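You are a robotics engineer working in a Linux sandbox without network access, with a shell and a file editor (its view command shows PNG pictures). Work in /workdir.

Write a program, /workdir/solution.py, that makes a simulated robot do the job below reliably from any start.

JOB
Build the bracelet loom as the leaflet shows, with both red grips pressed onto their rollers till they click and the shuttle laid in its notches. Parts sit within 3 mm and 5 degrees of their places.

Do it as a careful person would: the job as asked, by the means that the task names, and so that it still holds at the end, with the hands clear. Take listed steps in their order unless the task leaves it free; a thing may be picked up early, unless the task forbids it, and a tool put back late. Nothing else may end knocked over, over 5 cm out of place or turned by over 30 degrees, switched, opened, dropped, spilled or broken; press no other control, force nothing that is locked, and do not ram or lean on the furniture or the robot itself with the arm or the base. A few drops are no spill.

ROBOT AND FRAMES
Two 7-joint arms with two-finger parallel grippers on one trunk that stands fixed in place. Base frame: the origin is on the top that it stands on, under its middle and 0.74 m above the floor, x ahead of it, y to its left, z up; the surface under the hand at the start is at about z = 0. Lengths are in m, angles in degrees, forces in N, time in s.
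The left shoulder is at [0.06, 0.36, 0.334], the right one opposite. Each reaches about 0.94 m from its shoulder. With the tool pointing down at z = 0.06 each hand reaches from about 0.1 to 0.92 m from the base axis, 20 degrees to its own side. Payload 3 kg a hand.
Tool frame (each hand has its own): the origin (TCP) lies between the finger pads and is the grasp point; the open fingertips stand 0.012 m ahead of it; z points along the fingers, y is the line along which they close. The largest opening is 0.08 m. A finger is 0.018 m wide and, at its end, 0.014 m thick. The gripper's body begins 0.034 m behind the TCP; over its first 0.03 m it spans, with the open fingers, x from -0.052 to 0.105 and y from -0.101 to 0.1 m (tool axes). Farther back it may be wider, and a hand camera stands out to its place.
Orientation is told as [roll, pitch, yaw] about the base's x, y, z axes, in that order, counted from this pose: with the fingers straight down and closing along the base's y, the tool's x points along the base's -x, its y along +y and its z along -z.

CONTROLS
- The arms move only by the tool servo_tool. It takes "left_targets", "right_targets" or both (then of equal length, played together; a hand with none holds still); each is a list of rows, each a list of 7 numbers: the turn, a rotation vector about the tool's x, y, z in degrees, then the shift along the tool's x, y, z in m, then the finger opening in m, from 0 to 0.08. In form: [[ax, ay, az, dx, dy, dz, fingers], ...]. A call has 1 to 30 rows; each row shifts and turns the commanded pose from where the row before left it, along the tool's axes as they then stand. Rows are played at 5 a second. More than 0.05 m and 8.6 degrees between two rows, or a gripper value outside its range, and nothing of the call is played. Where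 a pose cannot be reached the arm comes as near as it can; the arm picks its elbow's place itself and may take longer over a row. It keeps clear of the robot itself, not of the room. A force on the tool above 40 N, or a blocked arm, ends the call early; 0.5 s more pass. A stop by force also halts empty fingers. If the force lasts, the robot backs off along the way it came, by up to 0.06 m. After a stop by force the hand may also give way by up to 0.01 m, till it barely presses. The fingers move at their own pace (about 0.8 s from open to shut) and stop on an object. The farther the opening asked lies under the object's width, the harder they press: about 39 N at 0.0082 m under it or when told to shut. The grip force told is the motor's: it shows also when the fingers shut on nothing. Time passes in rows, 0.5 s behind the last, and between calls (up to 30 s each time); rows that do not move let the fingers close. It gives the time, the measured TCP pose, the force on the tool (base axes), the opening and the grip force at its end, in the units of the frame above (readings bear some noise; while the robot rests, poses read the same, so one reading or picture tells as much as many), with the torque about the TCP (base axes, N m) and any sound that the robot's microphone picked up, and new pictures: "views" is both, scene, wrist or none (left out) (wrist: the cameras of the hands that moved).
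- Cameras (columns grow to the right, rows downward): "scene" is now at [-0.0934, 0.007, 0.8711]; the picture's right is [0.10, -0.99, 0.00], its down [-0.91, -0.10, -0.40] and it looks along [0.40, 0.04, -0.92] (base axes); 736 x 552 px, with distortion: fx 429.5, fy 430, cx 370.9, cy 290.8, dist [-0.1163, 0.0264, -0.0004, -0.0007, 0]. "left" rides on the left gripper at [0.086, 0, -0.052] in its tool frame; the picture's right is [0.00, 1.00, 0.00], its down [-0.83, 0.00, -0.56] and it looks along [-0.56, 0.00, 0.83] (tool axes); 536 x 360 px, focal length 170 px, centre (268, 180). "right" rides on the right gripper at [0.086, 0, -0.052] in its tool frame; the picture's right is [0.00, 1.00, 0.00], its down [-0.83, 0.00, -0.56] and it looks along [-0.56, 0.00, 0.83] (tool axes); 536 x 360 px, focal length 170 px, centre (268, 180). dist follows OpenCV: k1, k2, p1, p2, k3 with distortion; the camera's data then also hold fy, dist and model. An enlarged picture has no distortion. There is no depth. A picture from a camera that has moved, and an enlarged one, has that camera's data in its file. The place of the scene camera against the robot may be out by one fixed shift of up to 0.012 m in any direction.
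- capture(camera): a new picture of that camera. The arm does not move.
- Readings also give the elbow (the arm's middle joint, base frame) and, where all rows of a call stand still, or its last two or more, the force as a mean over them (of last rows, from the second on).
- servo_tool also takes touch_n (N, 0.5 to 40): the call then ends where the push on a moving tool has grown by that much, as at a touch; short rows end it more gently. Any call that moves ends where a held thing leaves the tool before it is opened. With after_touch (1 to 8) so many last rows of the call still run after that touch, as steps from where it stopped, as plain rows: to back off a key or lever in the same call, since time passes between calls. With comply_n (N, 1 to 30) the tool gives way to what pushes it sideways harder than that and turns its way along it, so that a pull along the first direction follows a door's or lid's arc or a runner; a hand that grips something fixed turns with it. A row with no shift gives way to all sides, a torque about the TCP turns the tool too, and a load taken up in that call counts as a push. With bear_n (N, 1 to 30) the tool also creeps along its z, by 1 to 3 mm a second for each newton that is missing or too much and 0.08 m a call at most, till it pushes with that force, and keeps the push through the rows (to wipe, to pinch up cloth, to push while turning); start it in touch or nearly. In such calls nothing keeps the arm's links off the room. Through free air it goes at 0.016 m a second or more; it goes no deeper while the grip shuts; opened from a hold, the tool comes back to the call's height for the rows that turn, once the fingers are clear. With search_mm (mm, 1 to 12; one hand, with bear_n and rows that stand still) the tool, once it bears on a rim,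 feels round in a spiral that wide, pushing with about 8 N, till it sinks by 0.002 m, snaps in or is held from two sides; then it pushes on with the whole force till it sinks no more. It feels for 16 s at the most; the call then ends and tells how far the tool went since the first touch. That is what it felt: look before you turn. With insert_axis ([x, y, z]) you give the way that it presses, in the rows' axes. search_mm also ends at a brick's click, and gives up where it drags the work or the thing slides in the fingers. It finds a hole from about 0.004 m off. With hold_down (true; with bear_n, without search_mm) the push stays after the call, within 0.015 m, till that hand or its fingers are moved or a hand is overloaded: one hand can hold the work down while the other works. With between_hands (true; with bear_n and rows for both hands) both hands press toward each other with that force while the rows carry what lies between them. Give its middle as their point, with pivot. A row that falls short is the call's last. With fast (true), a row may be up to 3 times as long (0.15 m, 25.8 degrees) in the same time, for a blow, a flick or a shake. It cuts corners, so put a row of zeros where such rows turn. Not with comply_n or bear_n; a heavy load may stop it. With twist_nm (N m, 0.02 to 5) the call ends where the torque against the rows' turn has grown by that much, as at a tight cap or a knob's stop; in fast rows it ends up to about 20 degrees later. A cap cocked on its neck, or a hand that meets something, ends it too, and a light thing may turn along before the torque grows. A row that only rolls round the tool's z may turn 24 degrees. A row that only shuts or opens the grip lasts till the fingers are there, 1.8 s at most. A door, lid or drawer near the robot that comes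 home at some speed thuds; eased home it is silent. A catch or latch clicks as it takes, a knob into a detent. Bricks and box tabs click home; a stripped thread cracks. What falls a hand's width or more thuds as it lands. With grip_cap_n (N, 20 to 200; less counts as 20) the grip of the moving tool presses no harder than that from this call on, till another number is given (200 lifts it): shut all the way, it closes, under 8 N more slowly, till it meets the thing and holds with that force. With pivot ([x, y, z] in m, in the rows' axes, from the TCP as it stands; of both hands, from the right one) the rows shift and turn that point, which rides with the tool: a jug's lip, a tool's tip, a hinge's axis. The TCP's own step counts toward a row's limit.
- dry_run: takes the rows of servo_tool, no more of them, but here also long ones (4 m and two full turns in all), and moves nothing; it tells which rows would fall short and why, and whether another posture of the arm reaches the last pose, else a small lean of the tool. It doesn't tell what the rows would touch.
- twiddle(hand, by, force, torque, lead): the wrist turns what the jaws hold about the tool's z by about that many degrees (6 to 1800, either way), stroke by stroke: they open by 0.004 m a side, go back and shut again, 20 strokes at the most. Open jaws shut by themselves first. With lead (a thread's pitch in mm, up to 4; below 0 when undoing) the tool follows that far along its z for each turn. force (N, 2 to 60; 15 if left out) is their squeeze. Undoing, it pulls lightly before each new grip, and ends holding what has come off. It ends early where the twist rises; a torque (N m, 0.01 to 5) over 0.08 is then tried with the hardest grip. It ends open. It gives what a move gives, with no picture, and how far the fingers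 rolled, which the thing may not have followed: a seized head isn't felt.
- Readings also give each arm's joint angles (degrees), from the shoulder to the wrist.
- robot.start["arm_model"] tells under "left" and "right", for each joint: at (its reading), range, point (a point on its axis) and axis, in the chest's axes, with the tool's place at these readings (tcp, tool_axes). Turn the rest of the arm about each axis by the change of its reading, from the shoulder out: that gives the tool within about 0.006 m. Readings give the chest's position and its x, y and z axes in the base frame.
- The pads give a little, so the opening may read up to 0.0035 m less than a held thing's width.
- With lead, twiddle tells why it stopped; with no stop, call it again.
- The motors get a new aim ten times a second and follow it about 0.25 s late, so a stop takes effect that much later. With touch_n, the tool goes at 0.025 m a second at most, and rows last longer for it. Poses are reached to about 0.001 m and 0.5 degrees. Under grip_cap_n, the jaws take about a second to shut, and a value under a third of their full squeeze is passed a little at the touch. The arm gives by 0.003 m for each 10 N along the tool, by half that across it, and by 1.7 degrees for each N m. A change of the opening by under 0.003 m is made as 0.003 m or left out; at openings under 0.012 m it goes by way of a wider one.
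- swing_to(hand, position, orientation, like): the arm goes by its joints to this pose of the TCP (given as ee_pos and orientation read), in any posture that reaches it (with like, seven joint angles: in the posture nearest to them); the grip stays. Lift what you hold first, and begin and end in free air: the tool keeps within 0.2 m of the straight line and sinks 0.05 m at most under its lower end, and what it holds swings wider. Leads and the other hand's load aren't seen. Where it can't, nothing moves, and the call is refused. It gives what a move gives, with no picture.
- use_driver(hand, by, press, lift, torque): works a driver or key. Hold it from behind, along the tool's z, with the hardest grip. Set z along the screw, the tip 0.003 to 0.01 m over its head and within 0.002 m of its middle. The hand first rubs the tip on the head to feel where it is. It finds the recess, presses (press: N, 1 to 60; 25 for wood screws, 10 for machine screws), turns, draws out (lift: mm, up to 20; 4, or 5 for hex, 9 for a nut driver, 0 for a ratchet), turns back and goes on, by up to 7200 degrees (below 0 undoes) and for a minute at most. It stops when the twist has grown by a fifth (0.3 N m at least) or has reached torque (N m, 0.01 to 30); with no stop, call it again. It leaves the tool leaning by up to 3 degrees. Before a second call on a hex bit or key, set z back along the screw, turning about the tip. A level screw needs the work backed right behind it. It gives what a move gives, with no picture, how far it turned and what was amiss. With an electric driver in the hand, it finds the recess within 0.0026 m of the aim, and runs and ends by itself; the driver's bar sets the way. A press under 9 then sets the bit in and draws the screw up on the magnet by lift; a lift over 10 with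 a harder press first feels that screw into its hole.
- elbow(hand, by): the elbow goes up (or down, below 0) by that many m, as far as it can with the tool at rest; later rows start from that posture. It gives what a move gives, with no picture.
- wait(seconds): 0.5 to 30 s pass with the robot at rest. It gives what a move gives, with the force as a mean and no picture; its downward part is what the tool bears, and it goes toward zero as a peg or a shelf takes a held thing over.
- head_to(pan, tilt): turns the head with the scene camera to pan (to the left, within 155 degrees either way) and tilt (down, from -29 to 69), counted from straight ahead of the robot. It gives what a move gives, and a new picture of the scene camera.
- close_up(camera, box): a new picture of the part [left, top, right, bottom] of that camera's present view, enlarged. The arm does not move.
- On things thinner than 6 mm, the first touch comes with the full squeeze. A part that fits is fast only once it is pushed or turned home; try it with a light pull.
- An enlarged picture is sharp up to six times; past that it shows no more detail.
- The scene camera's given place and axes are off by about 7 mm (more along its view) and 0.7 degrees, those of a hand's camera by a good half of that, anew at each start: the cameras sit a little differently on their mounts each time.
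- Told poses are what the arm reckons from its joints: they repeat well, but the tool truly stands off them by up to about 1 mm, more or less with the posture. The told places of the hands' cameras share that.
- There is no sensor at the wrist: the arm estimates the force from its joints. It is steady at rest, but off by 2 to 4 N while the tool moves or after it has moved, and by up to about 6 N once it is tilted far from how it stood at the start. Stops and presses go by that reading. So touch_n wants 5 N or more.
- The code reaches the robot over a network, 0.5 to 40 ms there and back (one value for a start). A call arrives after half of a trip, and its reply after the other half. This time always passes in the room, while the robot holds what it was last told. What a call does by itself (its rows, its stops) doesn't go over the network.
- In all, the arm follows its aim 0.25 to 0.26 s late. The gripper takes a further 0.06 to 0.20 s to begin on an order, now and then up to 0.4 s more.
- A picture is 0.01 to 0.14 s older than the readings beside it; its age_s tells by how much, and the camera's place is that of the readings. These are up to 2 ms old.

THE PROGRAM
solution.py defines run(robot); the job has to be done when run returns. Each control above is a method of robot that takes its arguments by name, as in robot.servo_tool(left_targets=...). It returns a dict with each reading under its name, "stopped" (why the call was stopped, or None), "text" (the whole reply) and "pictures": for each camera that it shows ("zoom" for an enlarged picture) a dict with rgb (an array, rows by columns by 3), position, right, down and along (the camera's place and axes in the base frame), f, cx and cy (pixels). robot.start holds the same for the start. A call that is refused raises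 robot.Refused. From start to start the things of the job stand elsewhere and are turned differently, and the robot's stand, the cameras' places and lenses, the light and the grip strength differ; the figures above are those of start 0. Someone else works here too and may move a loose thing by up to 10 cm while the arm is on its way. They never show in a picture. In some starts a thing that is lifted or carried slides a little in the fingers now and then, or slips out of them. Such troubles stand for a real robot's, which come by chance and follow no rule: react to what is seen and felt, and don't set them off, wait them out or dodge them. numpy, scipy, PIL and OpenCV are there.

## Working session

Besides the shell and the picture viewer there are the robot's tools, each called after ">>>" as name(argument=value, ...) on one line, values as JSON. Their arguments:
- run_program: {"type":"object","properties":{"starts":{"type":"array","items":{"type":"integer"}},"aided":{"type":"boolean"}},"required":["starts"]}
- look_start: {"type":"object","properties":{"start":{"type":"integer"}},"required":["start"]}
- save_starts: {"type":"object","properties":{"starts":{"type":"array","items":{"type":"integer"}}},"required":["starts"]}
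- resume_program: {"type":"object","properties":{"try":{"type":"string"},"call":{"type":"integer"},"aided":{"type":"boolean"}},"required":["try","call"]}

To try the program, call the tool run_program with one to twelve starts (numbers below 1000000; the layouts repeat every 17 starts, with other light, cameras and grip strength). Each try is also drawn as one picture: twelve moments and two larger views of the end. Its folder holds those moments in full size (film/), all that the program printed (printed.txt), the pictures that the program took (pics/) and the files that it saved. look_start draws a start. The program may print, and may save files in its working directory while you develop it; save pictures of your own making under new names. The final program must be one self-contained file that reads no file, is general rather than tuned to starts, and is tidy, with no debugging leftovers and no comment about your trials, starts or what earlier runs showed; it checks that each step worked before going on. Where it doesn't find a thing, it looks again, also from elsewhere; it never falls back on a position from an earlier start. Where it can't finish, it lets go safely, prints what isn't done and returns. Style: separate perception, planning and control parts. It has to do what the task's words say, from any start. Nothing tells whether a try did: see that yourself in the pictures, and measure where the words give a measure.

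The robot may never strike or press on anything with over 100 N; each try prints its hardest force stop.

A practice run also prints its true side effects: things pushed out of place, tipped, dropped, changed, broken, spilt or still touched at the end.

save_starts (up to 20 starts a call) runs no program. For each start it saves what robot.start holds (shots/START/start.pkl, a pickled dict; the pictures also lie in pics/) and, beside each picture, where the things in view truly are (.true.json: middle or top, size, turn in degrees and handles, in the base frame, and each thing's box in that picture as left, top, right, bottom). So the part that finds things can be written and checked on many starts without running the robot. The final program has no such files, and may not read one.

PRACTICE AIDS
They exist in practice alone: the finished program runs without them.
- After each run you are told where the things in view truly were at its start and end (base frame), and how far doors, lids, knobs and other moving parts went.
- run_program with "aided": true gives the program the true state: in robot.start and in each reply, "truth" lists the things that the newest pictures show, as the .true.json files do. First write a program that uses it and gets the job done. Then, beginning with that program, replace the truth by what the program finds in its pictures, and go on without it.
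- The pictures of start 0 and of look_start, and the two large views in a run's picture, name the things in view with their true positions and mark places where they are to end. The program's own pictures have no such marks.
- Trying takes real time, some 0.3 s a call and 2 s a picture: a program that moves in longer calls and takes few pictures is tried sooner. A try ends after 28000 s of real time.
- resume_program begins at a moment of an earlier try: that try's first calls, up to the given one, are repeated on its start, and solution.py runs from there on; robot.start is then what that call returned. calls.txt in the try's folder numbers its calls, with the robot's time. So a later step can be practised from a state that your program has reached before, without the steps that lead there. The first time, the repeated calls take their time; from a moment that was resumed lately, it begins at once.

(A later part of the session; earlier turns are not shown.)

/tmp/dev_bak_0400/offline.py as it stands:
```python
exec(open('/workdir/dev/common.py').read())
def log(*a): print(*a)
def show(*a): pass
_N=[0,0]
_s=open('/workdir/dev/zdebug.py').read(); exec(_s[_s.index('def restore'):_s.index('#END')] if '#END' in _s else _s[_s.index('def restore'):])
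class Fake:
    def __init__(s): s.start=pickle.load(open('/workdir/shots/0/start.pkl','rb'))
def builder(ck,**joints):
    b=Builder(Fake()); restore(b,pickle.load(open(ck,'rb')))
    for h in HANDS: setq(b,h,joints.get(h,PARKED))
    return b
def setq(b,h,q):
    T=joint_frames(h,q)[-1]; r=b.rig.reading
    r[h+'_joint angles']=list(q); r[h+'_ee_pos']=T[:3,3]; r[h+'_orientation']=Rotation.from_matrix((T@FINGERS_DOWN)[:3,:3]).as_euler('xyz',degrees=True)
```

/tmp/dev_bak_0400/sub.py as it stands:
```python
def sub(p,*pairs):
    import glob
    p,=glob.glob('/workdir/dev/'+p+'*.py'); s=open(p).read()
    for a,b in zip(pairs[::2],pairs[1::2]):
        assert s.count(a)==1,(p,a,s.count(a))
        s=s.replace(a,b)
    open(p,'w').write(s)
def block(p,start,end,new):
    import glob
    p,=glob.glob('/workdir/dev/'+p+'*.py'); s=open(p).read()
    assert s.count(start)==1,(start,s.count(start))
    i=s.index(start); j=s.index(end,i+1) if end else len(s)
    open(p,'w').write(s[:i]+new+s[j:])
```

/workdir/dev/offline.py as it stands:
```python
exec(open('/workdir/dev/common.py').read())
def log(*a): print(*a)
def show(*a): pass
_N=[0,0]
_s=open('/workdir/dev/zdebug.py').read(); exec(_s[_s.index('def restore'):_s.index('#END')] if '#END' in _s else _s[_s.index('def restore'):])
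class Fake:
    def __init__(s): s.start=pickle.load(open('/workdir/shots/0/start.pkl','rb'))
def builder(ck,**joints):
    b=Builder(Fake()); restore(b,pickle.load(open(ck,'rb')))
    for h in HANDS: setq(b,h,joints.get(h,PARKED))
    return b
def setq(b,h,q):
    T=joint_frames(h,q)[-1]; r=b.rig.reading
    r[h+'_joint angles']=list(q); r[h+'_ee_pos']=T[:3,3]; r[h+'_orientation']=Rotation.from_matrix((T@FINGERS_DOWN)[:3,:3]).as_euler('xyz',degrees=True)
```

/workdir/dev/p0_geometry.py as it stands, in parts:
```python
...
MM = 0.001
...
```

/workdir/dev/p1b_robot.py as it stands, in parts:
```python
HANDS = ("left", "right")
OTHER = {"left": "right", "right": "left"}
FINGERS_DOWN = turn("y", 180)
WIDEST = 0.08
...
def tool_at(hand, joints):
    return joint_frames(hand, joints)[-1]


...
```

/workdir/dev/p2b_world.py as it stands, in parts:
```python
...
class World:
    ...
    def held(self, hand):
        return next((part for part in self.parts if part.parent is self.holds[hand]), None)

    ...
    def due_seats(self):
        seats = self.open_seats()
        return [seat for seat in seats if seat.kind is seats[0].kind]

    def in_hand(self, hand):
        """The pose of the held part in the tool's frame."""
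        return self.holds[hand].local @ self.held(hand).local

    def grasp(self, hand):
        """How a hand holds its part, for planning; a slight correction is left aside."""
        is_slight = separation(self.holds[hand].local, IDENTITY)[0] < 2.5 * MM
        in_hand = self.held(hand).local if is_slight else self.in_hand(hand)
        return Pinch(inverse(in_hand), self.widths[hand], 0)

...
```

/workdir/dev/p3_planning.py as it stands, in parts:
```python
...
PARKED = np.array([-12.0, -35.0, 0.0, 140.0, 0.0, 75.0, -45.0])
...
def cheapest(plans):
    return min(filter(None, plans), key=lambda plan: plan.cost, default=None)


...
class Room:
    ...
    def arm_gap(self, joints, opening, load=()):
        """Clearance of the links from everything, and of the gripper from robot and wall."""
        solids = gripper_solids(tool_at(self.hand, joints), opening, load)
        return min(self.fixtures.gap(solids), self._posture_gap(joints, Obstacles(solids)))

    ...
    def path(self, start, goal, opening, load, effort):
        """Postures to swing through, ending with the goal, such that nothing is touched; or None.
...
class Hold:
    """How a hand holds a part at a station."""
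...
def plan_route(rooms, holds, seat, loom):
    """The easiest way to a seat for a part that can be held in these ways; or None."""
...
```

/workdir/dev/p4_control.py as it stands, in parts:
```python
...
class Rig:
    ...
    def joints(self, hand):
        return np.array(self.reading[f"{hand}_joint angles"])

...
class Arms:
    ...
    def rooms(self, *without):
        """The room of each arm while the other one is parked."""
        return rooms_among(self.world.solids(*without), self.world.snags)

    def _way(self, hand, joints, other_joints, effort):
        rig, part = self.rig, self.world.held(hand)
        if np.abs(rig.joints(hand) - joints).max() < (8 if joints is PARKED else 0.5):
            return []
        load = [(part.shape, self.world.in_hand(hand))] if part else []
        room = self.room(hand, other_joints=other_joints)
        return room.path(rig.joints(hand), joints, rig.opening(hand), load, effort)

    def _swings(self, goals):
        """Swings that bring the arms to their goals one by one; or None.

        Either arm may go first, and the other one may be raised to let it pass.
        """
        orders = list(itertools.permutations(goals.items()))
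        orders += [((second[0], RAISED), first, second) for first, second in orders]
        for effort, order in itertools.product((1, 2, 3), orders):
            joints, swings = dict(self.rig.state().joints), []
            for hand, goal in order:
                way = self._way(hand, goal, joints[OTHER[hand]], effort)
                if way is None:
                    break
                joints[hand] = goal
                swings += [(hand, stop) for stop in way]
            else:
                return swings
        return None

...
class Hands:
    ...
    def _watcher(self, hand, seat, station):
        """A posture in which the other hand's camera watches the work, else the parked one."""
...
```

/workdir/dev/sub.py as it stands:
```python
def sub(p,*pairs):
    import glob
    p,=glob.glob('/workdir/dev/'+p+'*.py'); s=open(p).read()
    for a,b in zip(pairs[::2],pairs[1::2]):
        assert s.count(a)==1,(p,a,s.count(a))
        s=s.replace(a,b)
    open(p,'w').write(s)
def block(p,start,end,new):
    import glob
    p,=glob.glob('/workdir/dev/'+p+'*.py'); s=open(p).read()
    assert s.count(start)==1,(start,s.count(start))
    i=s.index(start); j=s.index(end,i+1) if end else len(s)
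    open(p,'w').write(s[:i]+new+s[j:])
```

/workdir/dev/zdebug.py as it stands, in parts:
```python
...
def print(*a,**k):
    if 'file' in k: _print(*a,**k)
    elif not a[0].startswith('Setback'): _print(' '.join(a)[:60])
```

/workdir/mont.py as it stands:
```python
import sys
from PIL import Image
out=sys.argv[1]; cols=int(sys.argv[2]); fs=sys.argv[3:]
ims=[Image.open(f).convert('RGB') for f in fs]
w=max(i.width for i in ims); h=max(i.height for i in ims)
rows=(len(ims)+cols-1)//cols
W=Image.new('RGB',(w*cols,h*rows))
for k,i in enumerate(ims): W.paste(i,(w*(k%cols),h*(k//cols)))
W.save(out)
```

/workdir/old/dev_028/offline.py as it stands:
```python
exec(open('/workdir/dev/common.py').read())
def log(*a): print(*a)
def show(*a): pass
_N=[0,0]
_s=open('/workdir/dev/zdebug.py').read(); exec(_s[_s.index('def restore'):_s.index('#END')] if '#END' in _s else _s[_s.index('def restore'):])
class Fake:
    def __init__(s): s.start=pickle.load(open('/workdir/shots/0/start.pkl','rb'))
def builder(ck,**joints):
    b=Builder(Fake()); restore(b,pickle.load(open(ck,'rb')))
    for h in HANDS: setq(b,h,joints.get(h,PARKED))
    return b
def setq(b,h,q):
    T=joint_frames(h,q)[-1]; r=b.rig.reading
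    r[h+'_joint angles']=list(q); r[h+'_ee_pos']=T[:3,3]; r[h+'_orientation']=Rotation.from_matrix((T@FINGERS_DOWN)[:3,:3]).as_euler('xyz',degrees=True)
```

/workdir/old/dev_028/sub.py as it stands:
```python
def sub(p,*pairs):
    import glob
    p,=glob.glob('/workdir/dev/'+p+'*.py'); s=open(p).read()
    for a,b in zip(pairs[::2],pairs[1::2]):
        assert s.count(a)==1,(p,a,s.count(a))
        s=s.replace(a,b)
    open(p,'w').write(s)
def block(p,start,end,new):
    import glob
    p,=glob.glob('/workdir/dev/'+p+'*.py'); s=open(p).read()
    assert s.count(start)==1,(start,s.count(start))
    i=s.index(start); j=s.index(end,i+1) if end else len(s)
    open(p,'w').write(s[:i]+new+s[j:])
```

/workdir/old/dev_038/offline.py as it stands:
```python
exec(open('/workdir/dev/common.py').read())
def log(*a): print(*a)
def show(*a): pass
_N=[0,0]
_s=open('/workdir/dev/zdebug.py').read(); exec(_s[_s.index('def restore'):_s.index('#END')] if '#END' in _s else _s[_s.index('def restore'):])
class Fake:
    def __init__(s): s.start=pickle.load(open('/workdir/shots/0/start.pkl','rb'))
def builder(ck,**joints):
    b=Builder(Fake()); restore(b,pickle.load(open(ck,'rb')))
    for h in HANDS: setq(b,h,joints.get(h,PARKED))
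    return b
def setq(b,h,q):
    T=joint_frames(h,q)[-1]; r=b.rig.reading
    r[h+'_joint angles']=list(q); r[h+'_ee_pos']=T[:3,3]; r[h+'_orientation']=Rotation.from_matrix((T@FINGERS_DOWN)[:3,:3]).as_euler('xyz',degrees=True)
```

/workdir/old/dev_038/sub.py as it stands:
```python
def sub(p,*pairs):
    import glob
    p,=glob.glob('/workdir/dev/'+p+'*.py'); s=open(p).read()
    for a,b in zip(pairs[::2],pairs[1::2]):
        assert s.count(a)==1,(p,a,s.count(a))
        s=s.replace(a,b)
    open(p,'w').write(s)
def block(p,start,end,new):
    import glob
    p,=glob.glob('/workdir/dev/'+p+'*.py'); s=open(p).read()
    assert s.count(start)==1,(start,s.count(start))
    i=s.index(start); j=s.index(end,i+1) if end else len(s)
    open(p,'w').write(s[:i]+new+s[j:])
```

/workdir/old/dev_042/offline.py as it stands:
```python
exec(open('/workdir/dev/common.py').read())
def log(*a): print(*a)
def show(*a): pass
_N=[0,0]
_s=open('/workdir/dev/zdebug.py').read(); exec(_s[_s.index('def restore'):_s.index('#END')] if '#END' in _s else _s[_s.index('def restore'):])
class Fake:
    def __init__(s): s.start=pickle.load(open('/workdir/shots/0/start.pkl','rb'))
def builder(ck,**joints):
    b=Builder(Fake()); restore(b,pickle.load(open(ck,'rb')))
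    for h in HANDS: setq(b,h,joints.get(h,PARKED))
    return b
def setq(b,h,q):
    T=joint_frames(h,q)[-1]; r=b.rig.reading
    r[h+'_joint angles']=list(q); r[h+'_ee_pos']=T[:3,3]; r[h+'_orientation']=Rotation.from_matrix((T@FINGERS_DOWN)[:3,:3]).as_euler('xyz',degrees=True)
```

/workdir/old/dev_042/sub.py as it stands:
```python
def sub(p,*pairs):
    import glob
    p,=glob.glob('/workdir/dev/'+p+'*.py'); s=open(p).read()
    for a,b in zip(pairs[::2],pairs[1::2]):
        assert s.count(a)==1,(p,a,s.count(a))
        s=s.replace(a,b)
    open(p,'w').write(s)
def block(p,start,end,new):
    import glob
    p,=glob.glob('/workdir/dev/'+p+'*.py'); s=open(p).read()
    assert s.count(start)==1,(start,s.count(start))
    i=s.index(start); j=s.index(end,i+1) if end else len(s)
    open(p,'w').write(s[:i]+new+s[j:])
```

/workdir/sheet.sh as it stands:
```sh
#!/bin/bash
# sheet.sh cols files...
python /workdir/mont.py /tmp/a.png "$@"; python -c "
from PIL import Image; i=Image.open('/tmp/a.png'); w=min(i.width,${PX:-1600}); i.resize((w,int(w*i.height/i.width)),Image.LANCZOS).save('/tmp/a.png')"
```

```bash
cd /workdir; sed -n 375,470p runs/043_start111/log.txt | cut -c1-260
```

```text
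  #272 t409.0 servo_tool left 2  [0.4187, 0.436, 0.4134] [0.0, -0.1, -32.9] F [-1.4, 0.2, -0.6] M [-0.14, -0.07, -0.12] g 0.0554   
  #273 t412.7 swing_to left 0  [0.4467, 0.2994, 0.0859] [0.0, 0.0, -179.9] F [-1.0, -0.3, -1.1] M [0.0, -0.25, -0.1] g 0.0554 dq1  
  #275 view 102 left
confirm grip 0.93 [-0.16  0.23  0.    0.    0.    0.15]
  #276 t415.2 servo_tool left 4  [0.4469, 0.3, 0.0513] [0.0, 0.0, -179.8] F [-1.7, -0.9, 0.3] M [0.01, -0.31, -0.12] g 0.0554   
  #277 view 103 left
confirm grip 0.95 [ 0.16 -0.32  0.    0.    0.   -0.04]
  #278 t416.4 servo_tool left 3  [0.447, 0.3, 0.0492] [0.0, 0.0, -179.8] F [-1.9, -0.8, 0.0] M [0.17, -0.29, -0.06] g 0.0554   
  #279 t418.3 servo_tool left 2 {'touch_n': 7} [0.4467, 0.3, 0.0166] [0.0, 0.0, -179.8] F [-2.1, -0.7, -1.9] M [0.07, -0.22, 0.06] g 0.0554   
  #280 t419.4 servo_tool left 3  [0.4468, 0.3001, 0.0165] [0.0, 0.0, -179.8] F [-2.0, -0.8, -1.9] M [0.08, -0.22, 0.06] g 0.0554   
  #281 t420.8 servo_tool left 2  [0.4468, 0.3001, 0.0164] [0.0, 0.0, -179.8] F [-1.8, -0.8, -1.9] M [0.06, -0.22, 0.07] g 0.0321   
  #282 t421.7 servo_tool left 2  [0.4468, 0.3001, 0.0164] [0.0, 0.0, -179.8] F [-1.9, -0.8, -1.8] M [0.06, -0.22, 0.07] g 0.0321   
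  #283 t423.0 servo_tool left 1 {'touch_n': 14} [0.4471, 0.3001, 0.0359] [0.0, 0.0, -179.8] F [-1.4, -0.7, -2.2] M [0.02, -0.3, -0.15] g 0.0321   
  #284 t424.5 servo_tool left 5  [0.4472, 0.3002, 0.0863] [0.0, 0.0, -179.8] F [-1.7, 0.5, -1.2] M [-0.02, -0.24, -0.22] g 0.0321   
  #285 view 104 left
track grip (0.77, array([ 0.18, -0.9 , -0.46, -0.  , -0.06, -0.  ])) (0.76, array([ 0.84, -0.89, -0.96, -0.02, -1.03, -0.01])) (0.77, array([ 0.83, -0.86, -0.88, -0.01, -1.9 ,  0.  ]))
deliver grip left (0.1, 'lean', 0, '')
  #286 t426.8 swing_to left 0  [0.4344, 0.2388, 0.1942] [0.0, -0.3, 172.8] F [-1.5, 0.4, -0.5] M [-0.08, -0.28, -0.21] g 0.0321 dq2  
  #287 t428.3 swing_to left 0  [0.3845, -0.0091, 0.127] [0.0, 0.2, 143.9] F [-2.7, 0.6, 0.7] M [-0.16, -0.35, -0.14] g 0.0321 dq1  
  #288 t430.7 swing_to right 0  [0.3719, -0.1609, 0.2103] [-0.2, -35.2, 89.9] F [-0.2, -0.3, 0.6] M [-0.03, 0.11, -0.28] g 0.0796 dq1  
  #290 view 105 left
  #291 view 106 right
loom 0.86 base [ 0.68  0.89 -0.44  0.03 -0.    0.12] play [ 0.93  0.3   1.48  0.06 -0.04 -0.03]
track grip (0.86, array([-0.95, -0.8 ,  0.11, -0.  , -0.07, -0.02]))
  #292 t435.9 servo_tool left 3 {'touch_n': 10.5} [0.3844, -0.0085, 0.0561] [0.0, 0.2, 143.4] F [-1.1, 1.3, -1.0] M [-0.06, -0.15, -0.14] g 0.0321   
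  #293 t437.0 servo_tool left 3  [0.3844, -0.0085, 0.0563] [0.0, 0.2, 143.5] F [-1.1, 1.3, -1.1] M [-0.06, -0.15, -0.13] g 0.0321   
  #294 view 107 left
  #295 view 108 right
loom 0.65 base [-0.   -1.48 -0.1   0.    0.   -0.55] play [-1.35  0.55 -2.6   0.11 -0.13  0.05]
track grip (0.68, array([ 2.61, -0.69, -0.39, -0.  ,  0.03,  0.03])) (0.7, array([ 2.95, -0.35, -0.73, -0.  ,  0.16,  0.01])) (0.69, array([ 2.83, -0.52, -0.67, -0.  ,  0.65,  0.03]))
  #296 t438.8 servo_tool left 1 {'touch_n': 10.5} [0.376, -0.0032, 0.0562] [0.0, 0.2, 143.5] F [-1.1, -0.1, 0.0] M [0.08, -0.16, -0.01] g 0.0321   
  #297 t440.0 servo_tool left 3  [0.3761, -0.0031, 0.0562] [0.0, 0.2, 143.5] F [-1.1, 0.1, 0.0] M [0.05, -0.16, 0.0] g 0.0321   
  #298 view 109 left
  #299 view 110 right
loom 0.63 base [ 0.49  0.67 -0.25  0.    0.   -0.61] play [-0.82  0.7   0.91  0.03 -0.13 -0.02]
track grip (0.88, array([ 1.24, -0.96, -1.09, -0.  , -0.02,  0.02]))
  #300 t441.8 servo_tool left 3  [0.3761, -0.0045, 0.0556] [0.0, 0.2, 142.6] F [-1.9, 1.5, 0.1] M [-0.26, -0.18, -0.09] g 0.0321   
  #301 t443.8 servo_tool left 8 {'touch_n': 7} [0.3693, 0.0014, 0.0558] [0.0, 0.2, 142.6] F [-0.3, 0.5, 0.5] M [-0.04, -0.28, -0.22] g 0.0321  STOP stopped in row 7 (left hand): touch 
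  #302 view 111 left
  #303 view 112 right
loom 0.78 base [-0.13  2.33  0.19  0.02 -0.    1.3 ] play [ 2.76  0.47  4.57  0.11 -0.09 -0.05]
slipped [ -1.26  -12.666  -0.393]
  #304 t445.6 servo_tool left 1 {'touch_n': 14} [0.3839, -0.0108, 0.055] [0.0, 0.1, 142.6] F [0.1, 1.3, -1.1] M [-0.32, -0.06, -0.18] g 0.0321   
SETBACK the right grip does not go in 
  #306 t451.3 servo_tool left 4 {'touch_n': 14} [0.3838, -0.0111, 0.1594] [0.0, -0.2, 142.6] F [-0.9, 2.3, -0.1] M [-0.38, -0.11, -0.08] g 0.0321   
CHECKPOINT 306 cpu 167
  #307 view 113 left
track grip (0.83, array([ 0.08, -0.81, -0.19,  0.  ,  0.04, -0.01])) (0.83, array([ 0.17, -0.82, -0.28,  0.  ,  0.31, -0.03])) (0.82, array([ 0.18, -0.83, -0.28,  0.  ,  0.32, -0.04]))
deliver grip left (0.3, 'lean', 0, '')
  #308 swing_to REFUSED swing_to was refused: it found no way there; nothing moved
  #309 t457.8 servo_tool right 20  [0.4087, -0.1662, 0.2112] [-1.0, -34.5, -179.1] F [-3.3, 1.6, 3.2] M [0.38, -0.34, 0.28] g 0.0796   
  #310 t459.1 swing_to left 0  [0.3663, 0.0021, 0.1684] [3.4, -5.1, 135.0] F [-1.2, 0.6, -0.4] M [0.02, -0.07, -0.18] g 0.0321 dq45 STOP stopped (right hand): the force on the tool passed its limit at 46 N (the readings are from after the stop) (hand on the ot
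SETBACK the left arm was stopped: stopped (right hand): the force on the tool passed its limit at 46 N (the readings are from after the stop) (hand on the other arm); the commanded pose is now the measured one 
  #311 wait {'stops so far': '1, the hardest at 46 N'}
  #312 t464.1 swing_to left 0  [0.4185, 0.4367, 0.4139] [0.0, 0.1, -32.9] F [0.1, 1.6, -0.7] M [-0.31, -0.02, -0.07] g 0.0321 dq1  {'stops so far': '1, the hardest at 46 N'}
  #313 t467.7 swing_to right 0  [0.4184, -0.4359, 0.4136] [-0.2, -0.1, 33.0] F [0.7, 0.2, -0.4] M [-0.04, 0.04, -0.21] g 0.0796 dq0  {'stops so far': '1, the hardest at 46 N'}
  #314 view 114 scene
scene loom [0.85] [-0.86 -1.39  0.55 -0.06 -0.03  0.21]
scene seats 0.8 0.94 0.88 0.87
  #315 view 115 scene
CHECKPOINT 315 cpu 169
  #316 view 116 left
track grip (0.82, array([-0.3 , -0.88, -0.02,  0.  , -0.01, -0.01])) (0.81, array([-0.48, -0.87,  0.44,  0.  , -2.84,  0.  ])) (0.82, array([-0.46, -0.88,  0.32, -0.  , -2.02,  0.  ]))
deliver grip left (3.1, 'lean', 0, '')
  #317 t471.0 swing_to left 0  [0.4115, 0.3475, 0.3958] [1.1, 3.4, -68.5] F [-0.4, 1.9, 0.3] M [-0.21, -0.16, -0.04] g 0.0321 dq0  {'stops so far': '1, the hardest at 46 N'}
  #318 t473.9 swing_to left 0  [0.3839, -0.007, 0.1273] [-0.1, -0.1, 144.0] F [-0.9, 1.1, -0.4] M [-0.05, 0.03, -0.01] g 0.0321 dq0  {'stops so far': '1, the hardest at 46 N'}
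  #319 t476.3 swing_to right 0  [0.3715, -0.1597, 0.2104] [-0.2, -35.1, 90.3] F [-0.7, 0.1, -0.1] M [0.19, -0.04, -0.5] g 0.0796 dq1  {'stops so far': '1, the hardest at 46 N'}
  #320 wait {'stops so far': '1, the hardest at 46 N'}
  #321 view 117 left
  #322 view 118 right
loom 0.87 base [ 0.88  0.84 -0.35  0.03 -0.    0.1 ] play [ 0.73  0.61  1.61  0.1  -0.03 -0.09]
track grip (0.86, array([-0.92, -0.83,  0.15, -0.  , -0.01, -0.  ]))
  #323 t481.5 servo_tool left 3 {'touch_n': 10.5} [0.3838, -0.0066, 0.0566] [-0.1, -0.1, 144.2] F [-0.9, 0.4, -0.4] M [-0.11, -0.01, -0.09] g 0.0321   {'stops so far': '1, the hardest at 46 N'}
  #324 t482.6 servo_tool left 3  [0.3839, -0.0065, 0.0565] [-0.1, -0.1, 144.2] F [-0.9, 0.6, -0.5] M [-0.11, -0.03, -0.13] g 0.0321   {'stops so far': '1, the hardest at 46 N'}
  #325 view 119 left
  #326 view 120 right
loom 0.59 base [-0.62 -2.58 -0.22  0.01 -0.01  0.16] play [-1.49  0.72 -2.91  0.21 -0.08 -0.06]
track grip (0.68, array([ 2.36, -0.27, -0.23,  0.01,  0.  ,  0.02])) (0.67, array([ 2.56, -0.22, -0.43,  0.  , -0.18, -0.01])) (0.69, array([ 2.33, -0.59, -0.37, -0.01,  1.22,  0.01]))
  #327 t484.6 servo_tool left 1 {'touch_n': 10.5} [0.376, -0.0007, 0.0565] [-0.1, -0.1, 144.1] F [-0.6, 0.4, -0.9] M [-0.15, -0.31, -0.1] g 0.0321   {'stops so far': '1, the hardest at 46 N'}
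  #328 t485.7 servo_tool left 3  [0.3762, -0.0007, 0.0565] [-0.1, -0.1, 144.2] F [-0.4, 0.5, -0.9] M [-0.17, -0.29, -0.1] g 0.0321   {'stops so far': '1, the hardest at 46 N'}
  #329 view 121 left
  #330 view 122 right
loom 0.63 base [ 0.14  0.14  0.09 -0.    0.   -0.59] play [-0.92 -0.31  1.12 -0.04 -0.04 -0.06]
track grip (0.87, array([ 0.94, -0.85, -0.66, -0.  , -0.04,  0.02]))
  #331 t487.5 servo_tool left 3  [0.3763, -0.0024, 0.0564] [0.0, -0.1, 143.7] F [-0.9, 1.9, -2.1] M [-0.17, -0.26, -0.16] g 0.0321   {'stops so far': '1, the hardest at 46 N'}
  #332 t489.7 servo_tool left 8 {'touch_n': 7} [0.3642, 0.0069, 0.0567] [0.0, 0.0, 143.7] F [-0.5, 1.9, -0.2] M [-0.28, -0.25, -0.28] g 0.0321   {'stops so far': '1, the hardest at 46 N'}
  #333 view 123 left
  #334 view 124 right
loom 0.78 base [ 0.55  2.31  0.06  0.01 -0.   -0.38] play [ 1.7   0.29  2.43  0.09 -0.1   0.01]
slipped [ 0.405 -3.402  0.224]
  #335 t491.8 servo_tool left 2  [0.3642, 0.0068, 0.0566] [0.0, -0.1, 143.7] F [-0.3, 2.0, -0.1] M [-0.29, -0.24, -0.29] g 0.0551   {'stops so far': '1, the hardest at 46 N'}
  #336 t493.3 servo_tool left 5  [0.3638, 0.0066, 0.1266] [0.0, 0.0, 143.7] F [-0.9, 0.0, -0.2] M [-0.03, -0.17, -0.21] g 0.0551   {'stops so far': '1, the hardest at 46 N'}
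  #337 wait {'stops so far': '1, the hardest at 46 N'}
  #338 view 125 left
  #339 view 126 right
loom 0.68 base [-0.52 -0.45  0.01  0.01  0.01  0.7 ] play [ 0.95  0.58  0.6   0.09 -0.05  0.02]
```

```bash
cd /workdir; grep -nE "^ *(30[6-9]|31[0-3])\b" runs/043_start111/calls.txt | cut -c1-600; head -5 runs/043_start111/calls.txt | cut -c1-300
```

```text
306:306 451.3 s servo_tool
307:307 451.4 s close_up
308:308 457.8 s servo_tool
309:309 459.1 s swing_to
310:310 460.2 s wait
311:311 464.1 s swing_to
312:312 467.7 s swing_to
313:313 467.8 s close_up
1 1.3 s servo_tool
2 2.4 s servo_tool
3 5.2 s swing_to
4 6.6 s swing_to
5 6.6 s capture
```

```bash
cd /workdir; cat > /tmp/t1.py <<'E'
exec(open('/workdir/dev/offline.py').read())
def states(run):
    d={}
    with open(run+'/views.pkl','rb') as f:
        while 1:
            try: r=pickle.load(f)
            except EOFError: return d
            d[r[0]]=r[5]
S=states('runs/043_start111')
st=S[113]
print(st['joints'])
b=builder('runs/043_start111/ck306.pkl',**st['joints'])
for h in HANDS: b.rig.reading[h+'_finger_gap']=st['openings'][h]
w=b.world; hand='left'; rooms=b.arms.rooms()
holds=[Hold(hand,w.grasp(hand),None,0)]
seats=w.due_seats()
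route=cheapest(plan_route(rooms,holds,s,w.base.local) for s in seats)
print(route.cost,route.place.hover_joints.round(),route.place.joints.round())
wt=b.hands._watcher(hand,route.seat,route.place); print('watcher',wt.round())
sw=b.arms._swings({hand:route.place.hover_joints,'right':wt})
for h,j in sw:
    T=tool_at(h,j); print(h,j.round(),T[:3,3].round(3),Rotation.from_matrix((T@FINGERS_DOWN)[:3,:3]).as_euler('xyz',degrees=True).round())
E
python /tmp/t1.py; ls runs/043_start111/film | head -30
```

```text
{'left': array([  23.6,    7.7,   24.9,  138.6,   -5.7,   34.7, -164.4]), 'right': array([  14. ,  -22. ,   11.4,  164.3,   64.6,   40.1, -117.1])}
0.28728016786419025 [  40.   25.   30.  122.  -20.   38. -133.] [  45.   31.   24.  125.  -26.   28. -127.]
watcher [  10.    4.   13.  131.   12.   78. -163.]
right [  10.    4.   13.  131.   12.   78. -163.] [ 0.409 -0.167  0.211] [  0. -35. 180.]
left [  40.   25.   30.  122.  -20.   38. -133.] [ 0.26  -0.176  0.127] [ -0.  -0. 144.]
00_0s.png
01_43s.png
02_71s.png
03_148s.png
04_220s.png
05_294s.png
06_425s.png
07_529s.png
08_632s.png
09_741s.png
10_831s.png
11_954s.png
```

```bash
cd /workdir; grep -E "^(cal|anchored)" runs/043_start111/log.txt; cd runs/043_start111; PX=1500 ../../sheet.sh 2 o105.jpg o106.jpg o109.jpg o110.jpg
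```

```text
cal [0.983 0.977 0.987 0.953 0.864 0.981 0.862] [210.31 -16.97   0.    -0.    -0.    53.53] {'scene': array([-2.93, -2.58, 14.47,  0.63,  0.45, -0.46]), 'right': array([ 1.92,  1.29,  0.26, -0.09,  0.31, -0.08]), 'left': array([-1.21,  1.68, -9.13,  0.16,  0.31, -0.5 ])}
anchored [ 5.29 -2.75 14.77  0.64 -0.04 -0.41] 0.8591262732420977
```

View /tmp/a.png

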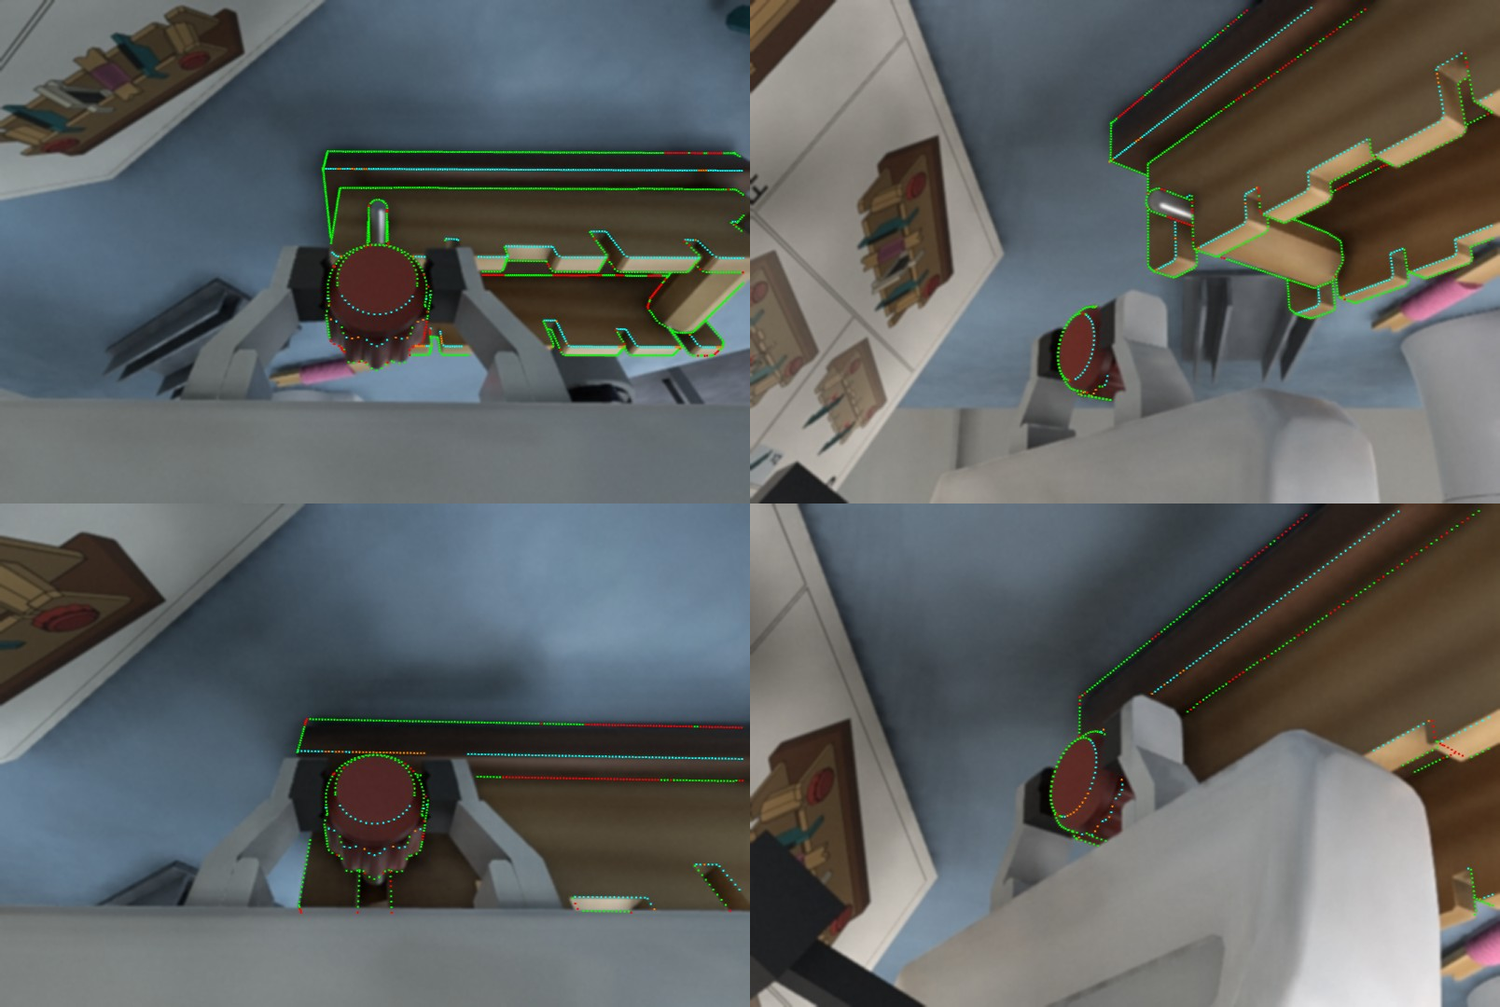

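```bash
cd /workdir; cat dev/p2b_world.py
```

```text
class Part(Body):
    """A part of the kit: loose on the table, held in a hand, or seated in the loom."""

    def __init__(self, kind, local, parent=None):
        super().__init__(kind.shape, local, parent)
        self.kind, self.seat, self.clicked = kind, None, False
        self.last_agreement = 0.8
        self.play = ON_AXLE if kind in (ROLLER, GRIP) else IN_SEAT
        self.slip = ROLLED_IN_HAND if kind is SHUTTLE else SLID_IN_HAND

    def awaits_click(self):
        return self.kind is GRIP and not self.clicked

    def rests(self):
        """The rest that the part is in: a plate can only stand on its edge if one holds it."""
        stands = self.kind.rest and np.allclose(self.local[2], self.kind.lies[0][2], atol=3 * MM)
        return [Body(self.kind.rest, self.local, self.parent)] if stands else []


def levelled(pose):
    return shift(*pose[:2, 3]) @ turn("z", heading(pose[:3, 0]))


def half_turned(shape, pose):
    """The pose turned end for end about the upright through the shape's middle."""
    middle = shift(*apply(pose, shape.middle))
    return middle @ turn("z", 180) @ inverse(middle) @ pose


def nearest_twin(kind, pose, other):
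    """Of the poses in which a part looks as it does at pose, the one that is nearest to other."""
    return min((pose @ twin for twin in kind.twins), key=lambda twin: separation(twin, other)[1])


def mismatch(kind, pose, other):
    return separation(nearest_twin(kind, pose, other), other)


def displacement(shape, a, b):
    """How far any corner of a shape moves from one pose to another."""
    return np.linalg.norm(apply(a - b, shape.corners), axis=1).max()


def nearest_lie(kind, pose):
    """Of the poses in which a part lies right on the table, the one that is nearest to a pose."""
    lies = [lie @ twin for lie in kind.lies for twin in kind.twins]
    flats = [levelled(pose @ inverse(lie)) @ lie for lie in lies]
    return min(flats, key=lambda flat: displacement(kind.shape, flat, pose))


def distinct(kind, poses, count):
    """The first few poses that differ clearly from all before them."""
    chosen = []
    for pose in poses:
        if len(chosen) < count and all(mismatch(kind, pose, other)[1] > 25 for other in chosen):
            chosen.append(pose)
    return chosen


def touches(part, bodies, margin=3 * MM):
    return gap([(part.shape, part.pose())], [(body.shape, body.pose()) for body in bodies]) < margin


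def uppermost(parts):
    """Those loose parts that no other one leans on; one that is askew leans on what it touches."""
    askew = [part for part in parts
             if not np.allclose(part.local, nearest_lie(part.kind, part.local), atol=MM)]
    return [part for part in parts if part in askew or not touches(part, askew)]


def sits_in(seat, pose):
    """True if a pose in the loom's frame is in a seat; a grip need only be on its axle."""
    miss = to_twist(inverse(seat.pose) @ nearest_twin(seat.kind, pose, seat.pose))
    angle = np.degrees(np.linalg.norm(miss[4 if seat.kind in (ROLLER, GRIP) else 3:]))
    if seat.kind is GRIP:
        return abs(miss[0]) < seat.depth and np.linalg.norm(miss[1:3]) < 5 * MM and angle < 25
    return np.linalg.norm(miss[:3]) < 2.7 * MM and angle < 4.5


class World:
    """What is known about the things on the table, and where a hand has got stuck."""

    def __init__(self):
        self.base = None
        self.parts, self.rests, self.furniture, self.snags = [], [], [], []
        self.holds = {hand: Correction(hand) for hand in HANDS}
        self.widths, self.clicked_seats = {}, set()

    def bodies(self, *without):
        everything = [self.base, *self.parts, *self.rests, *self.furniture]
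        return [body for body in everything if body and body not in without]

    def solids(self, *without):
        """Shapes and poses of the bodies that are not in a hand."""
        return [(body.shape, body.pose()) for body in self.bodies(*map(self.held, HANDS), *without)]

    def loose(self, kind=None):
        return [part for part in self.parts if part.parent is None and kind in (None, part.kind)]

    def fallen_on_loom(self):
        return [part for part in self.loose() if touches(part, [self.base, *self.seated()], 2 * MM)]

    def seated(self, kind=None):
        return [part for part in self.parts if part.seat and kind in (None, part.kind)]

    def unclicked(self):
        return [grip for grip in self.seated(GRIP) if not grip.clicked]

    def held(self, hand):
        return next((part for part in self.parts if part.parent is self.holds[hand]), None)

    def missing(self):
        return [kind for kind, count in KIT
                for _ in range(count - sum(part.kind is kind for part in self.parts))]

    def open_seats(self):
        return [seat for seat in SEATS if all(part.seat is not seat for part in self.parts)]

    def due_seats(self):
        seats = self.open_seats()
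        return [seat for seat in seats if seat.kind is seats[0].kind]

    def in_hand(self, hand):
        """The pose of the held part in the tool's frame."""
        return self.holds[hand].local @ self.held(hand).local

    def grasp(self, hand):
        """How a hand holds its part, for planning; a slight correction is left aside."""
        is_slight = separation(self.holds[hand].local, IDENTITY)[0] < 2.5 * MM
        in_hand = self.held(hand).local if is_slight else self.in_hand(hand)
        return Pinch(inverse(in_hand), self.widths[hand], 0)

    def add(self, kind, pose):
        part = Part(kind, pose)
        self.parts.append(part)
        self.rests += part.rests()
        self.lay(part, pose)

    def forget(self, part):
        self.parts.remove(part)

    def grab(self, hand, part, in_hand, width):
        self.holds[hand].local, self.widths[hand] = IDENTITY, width
        part.parent, part.local, part.seat = self.holds[hand], in_hand, None

    def lay(self, part, pose):
        """Notes where a part has come to rest, which may be one of the open seats."""
        part.parent, part.local, part.seat = None, pose, None
        local = inverse(self.base.local) @ pose
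        for seat in self.open_seats():
            if seat.kind is part.kind and sits_in(seat, local):
                short = min(0, (inverse(seat.pose) @ local)[0, 3]) if part.awaits_click() else 0
                part.parent, part.local, part.seat = self.base, seat.pose @ shift(x=short), seat
        part.clicked &= part.seat is not None

    def fit_loom(self, views, reaches=FINE, without=None):
        """Fits the loom to the first view and the other views to that; returns the agreement."""
        bodies = [self.base, *(part for part in self.seated() if part is not without)]
        self.base.local = levelled(self.base.local)
        spreads = {self.base: ON_TABLE} | {view.play: CAMERA_PLAY for view in views[1:]}
        fit(views, bodies, spreads, self.bodies(), reaches)
        return agreement(views, bodies, self.bodies())

    def _track(self, views, part, frame, steady, astray):
        """Fits a part as if it had stayed put and, unless that does well, as if it had moved.

        Returns the agreement, and whether a move explains the pictures clearly better.
        """
        start, trials = frame.expected(), []
        for spread, reaches in ((steady, FINE), (astray, FINE), (astray, COARSE + FINE)):
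            frame.local = start
            fit(views, [part], {frame: spread}, self.bodies(), reaches)
            score, has_moved = agreement(views, [part], self.bodies()), spread is astray
            trials.append((score - has_moved * (0.36 - 0.3 * score), score, has_moved, frame.local))
            if score > 0.85:
                break
        log("track", part.kind.name, *[(round(float(t[1]), 2), tw(inverse(start) @ t[3])) for t in trials])
        _, score, has_moved, frame.local = best_of(trials)
        return score, has_moved

    def fit_held(self, views, hand):
        """Fits how a part sits in a hand, where it may have slid; returns the agreement."""
        part = self.held(hand)
        score, has_slid = self._track(views, part, self.holds[hand], FIRM_IN_HAND, part.slip)
        if has_slid:
            log("SLID")
            self.grab(hand, part, self.in_hand(hand), self.widths[hand])
        return score

    def fit_seated(self, views, part):
        """The agreement and the fitted pose of a part that should be in its seat."""
        self.fit_loom(views, without=part)
        seated = part.local
        score, _ = self._track(views, part, part, part.play, FREE)
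        pose, part.local = part.pose(), seated
        return score, pose

    def looks_disturbed(self, view, part):
        """True if the scene camera bears a seated part out much less than it did last time."""
        seated, before = part.local, part.last_agreement
        fit([view], [part], {part: part.play}, self.bodies(), FINE[1:])
        part.last_agreement = agreement([view], [part], self.bodies())
        part.local = seated
        return part.last_agreement < before - 0.2


def find_leaflet(view):
    """The leaflet, which stands at the far side of the table and faces the robot."""
    search = ColourSearch(view, LEAFLET, [])
    places = np.array(list(itertools.product((0.5, 0.6), np.linspace(-0.3, 0.3, 5), [0.13])))
    hits = [search.best_turn(pixel, 35, IDENTITY, (-98, -90, -82))
            for pixel in view.project(places)]
    boards = [Body(LEAFLET.shape, pose) for _, pose in hits]
    for board in boards:
        fit([view], [board], {board: (20, 20, 6, 0.5, 0.5, 5)}, reaches=COARSE + FINE[:1])
    return max(boards, key=lambda board: agreement([view], [board]))


def try_lying(view, kind, pose, others):
    """How well a part that lies about at a pose fits a view, and its fitted pose."""
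    footing, eye = Frame(shift(*pose[:2, 3])), view.pose()[:3, 3]
    part = Part(kind, inverse(footing.local) @ pose, footing)
    others = others + part.rests()
    depth_error = 6 * np.linalg.norm(pose[:3, 3] - eye) ** 2
    fit([view], [part], {footing: (10, 10, 0.3 + depth_error, 0.05, 0.05, 5)}, others)
    sight = part.pose()[:3, 3] - eye
    place = levelled(moved(footing.local, -sight * footing.local[2, 3] / sight[2]))
    return agreement([view], [part], others), place @ part.local


def identify(view, kind, place, slack, others):
    """Score and pose of the best fit of a part that lies on the table near a place."""
    search, scale, pixel = ColourSearch(view, kind, others), view.scale(place), view.project(place)
    hits = [search.best_turn(pixel, int(slack * scale) + 2, lie) for lie in kind.lies]
    poses = [pose for score, pose in hits if score > best_of(hits)[0] - 0.2]
    poses += [search.slide(half_turned(kind.shape, pose), int(0.02 * scale))[1]
              for pose in poses if mismatch(kind, pose, half_turned(kind.shape, pose))[1] > 1]
    return best_of(try_lying(view, kind, pose, others) for pose in poses)


def locate(views, kind, place, world):
    """Score and pose of the best fit of a part that lies anyhow near a place."""
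    search = StraySearch(views, kind.shape, place, world.bodies())
    middle, near_views = shift(*kind.shape.middle), views[:4]

    def trial(pose, spread=FREE):
        footing = Frame(shift(*(pose @ middle)[:3, 3]))
        part = Part(kind, inverse(footing.local) @ pose, footing)
        others = world.bodies() + Part(kind, pose).rests()
        fit(near_views, [part], {footing: spread}, others, COARSE[2:] + FINE)
        colour_score = search.scores(part.pose()[None])[0]
        return agreement(near_views, [part], others) * colour_score, part.pose()

    guesses = distinct(kind, search.candidates(), 6)
    likeliest = apply(guesses[0], kind.shape.middle)
    _, usual = identify(views[0], kind, likeliest, 0.03, world.bodies(*world.rests))
    score, best = best_of(map(trial, [usual, *guesses]))
    for angles in ((180,), (-14, 14), (180,), (-7, 7)):
        variants = [best @ middle @ turn(axis, angle) @ inverse(middle)
                    for axis in "xyz" for angle in angles]
        score, best = best_of([(score, best), *map(trial, variants)])
    flats = usual, nearest_lie(kind, best)
    flat_score, flat = best_of(trial(pose, RIGHT_ON_TABLE) for pose in flats)
    change = displacement(kind.shape, nearest_twin(kind, flat, best), best)
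    log("locate", kind.name, f"free {score:.2f} flat {flat_score:.2f} {change:.4f}")
    if flat_score > score - 0.05 - 0.2 * ramp(change, 6 * MM, 3 * MM):
        return max(score, flat_score), nearest_lie(kind, flat)
    return score, best
```

```bash
cd /workdir; cat >> /tmp/t1.py <<'E'
print('gap at watcher goal', b.arms.room('right').arm_gap(wt,WIDEST))
E
python - <<'E'
exec(open('dev/sub.py').read())
sub('p4','''    def _way(self, hand, joints, other_joints, effort):
        rig, part = self.rig, self.world.held(hand)
        if np.abs(rig.joints(hand) - joints).max() < (8 if joints is PARKED else 0.5):
            return []
        load = [(part.shape, self.world.in_hand(hand))] if part else []
        room = self.room(hand, other_joints=other_joints)
        return room.path(rig.joints(hand), joints, rig.opening(hand), load, effort)
''','''    def _way(self, hand, goal, others, effort):
        """Postures that lead to a goal, given where the other arm is and where it will be."""
        start, opening, part = self.rig.joints(hand), self.rig.opening(hand), self.world.held(hand)
        if np.abs(start - goal).max() < (8 if goal is PARKED else 0.5):
            return []
        load = [(part.shape, self.world.in_hand(hand))] if part else []
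        room, planned = (self.room(hand, other_joints=joints) for joints in others)
        if room.arm_gap(goal, opening, load) < min(planned.arm_gap(goal, opening, load), 7 * MM):
            return None
        return room.path(start, goal, opening, load, effort)
''','''way = self._way(hand, goal, joints[OTHER[hand]], effort)''','''way = self._way(hand, goal, (joints[OTHER[hand]], goals[OTHER[hand]]), effort)''')
E
python /tmp/t1.py; grep -h "^slipped" runs/04[0-3]*/log.txt | wc -l;  grep -c "does not go in" runs/0[34]*/log.txt | grep -v ":0"; grep -h "does not go in" runs/03[5-9]*/log.txt runs/04*/log.txt | sort | uniq -c
```

```text
{'left': array([  23.6,    7.7,   24.9,  138.6,   -5.7,   34.7, -164.4]), 'right': array([  14. ,  -22. ,   11.4,  164.3,   64.6,   40.1, -117.1])}
0.28728016786419025 [  40.   25.   30.  122.  -20.   38. -133.] [  45.   31.   24.  125.  -26.   28. -127.]
watcher [  10.    4.   13.  131.   12.   78. -163.]
right [-12. -35.   0. 100.   0. 115. -45.] [ 0.341 -0.42   0.67 ] [-0.  0. 33.]
left [  40.   25.   30.  122.  -20.   38. -133.] [ 0.26  -0.176  0.127] [ -0.  -0. 144.]
right [  10.    4.   13.  131.   12.   78. -163.] [ 0.409 -0.167  0.211] [  0. -35. 180.]
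gap at watcher goal -0.0072039134051610654
42
runs/041_start107/log.txt:1
runs/042_start115/log.txt:1
runs/042_start117/log.txt:1
runs/043_start111/log.txt:1
      3 SETBACK the left grip does not go in 
      1 SETBACK the right grip does not go in 
```

```bash
cd /workdir; grep -n "\.things(\|\.room(" dev/p*.py dev/z*.py; grep -n "class Frame" -A32 dev/p2_perception.py; grep -n "class Correction" -A22 dev/p2_perception.py
```

```text
dev/p4_control.py:172:        return Room(hand, self.things(hand, *without), other_joints, self.rig.opening(other))
dev/p4_control.py:184:        room, planned = (self.room(hand, other_joints=joints) for joints in others)
dev/p4_control.py:590:        rooms = [self.arms.room(OTHER[hand], self.world.held(hand), other_joints=joints)
57:class Frame:
58-    """A pose relative to a parent, which is another frame, a hand's name or None."""
59-
60-    def __init__(self, local, parent=None):
61-        self.local, self.parent = local, parent
62-
63-    def expected(self):
64-        """The local pose that a fit keeps near to."""
65-        return self.local
66-
67-    def pose(self, tools=None):
68-        if self.parent is None:
69-            return self.local
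70-        outer = tools[self.parent] if self.parent in HANDS else self.parent.pose(tools)
71-        return outer @ self.local
72-
73-    def chain(self):
74-        return [self] + (self.parent.chain() if isinstance(self.parent, Frame) else [])
75-
76-
77-class Correction(Frame):
78-    """How a camera or a held part truly sits against its reckoned pose."""
79-
80-    def __init__(self, parent=None):
81-        super().__init__(IDENTITY, parent)
82-
83-    def expected(self):
84-        return IDENTITY
85-
86-
87-class Body(Frame):
88-    """A frame that carries a shape."""
89-
77:class Correction(Frame):
78-    """How a camera or a held part truly sits against its reckoned pose."""
79-
80-    def __init__(self, parent=None):
81-        super().__init__(IDENTITY, parent)
82-
83-    def expected(self):
84-        return IDENTITY
85-
86-
87-class Body(Frame):
88-    """A frame that carries a shape."""
89-
90-    def __init__(self, shape, local=None, parent=None):
91-        super().__init__(local, parent)
92-        self.shape = shape
93-
94-
95-def told_pose(picture, camera, state):
96-    """Where the robot reckons a camera to be."""
97-    if camera in HANDS:
98-        return state.tools[camera] @ HAND_CAMERA
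99-    axes = np.array([picture["right"], picture["down"], picture["along"]]).T
```

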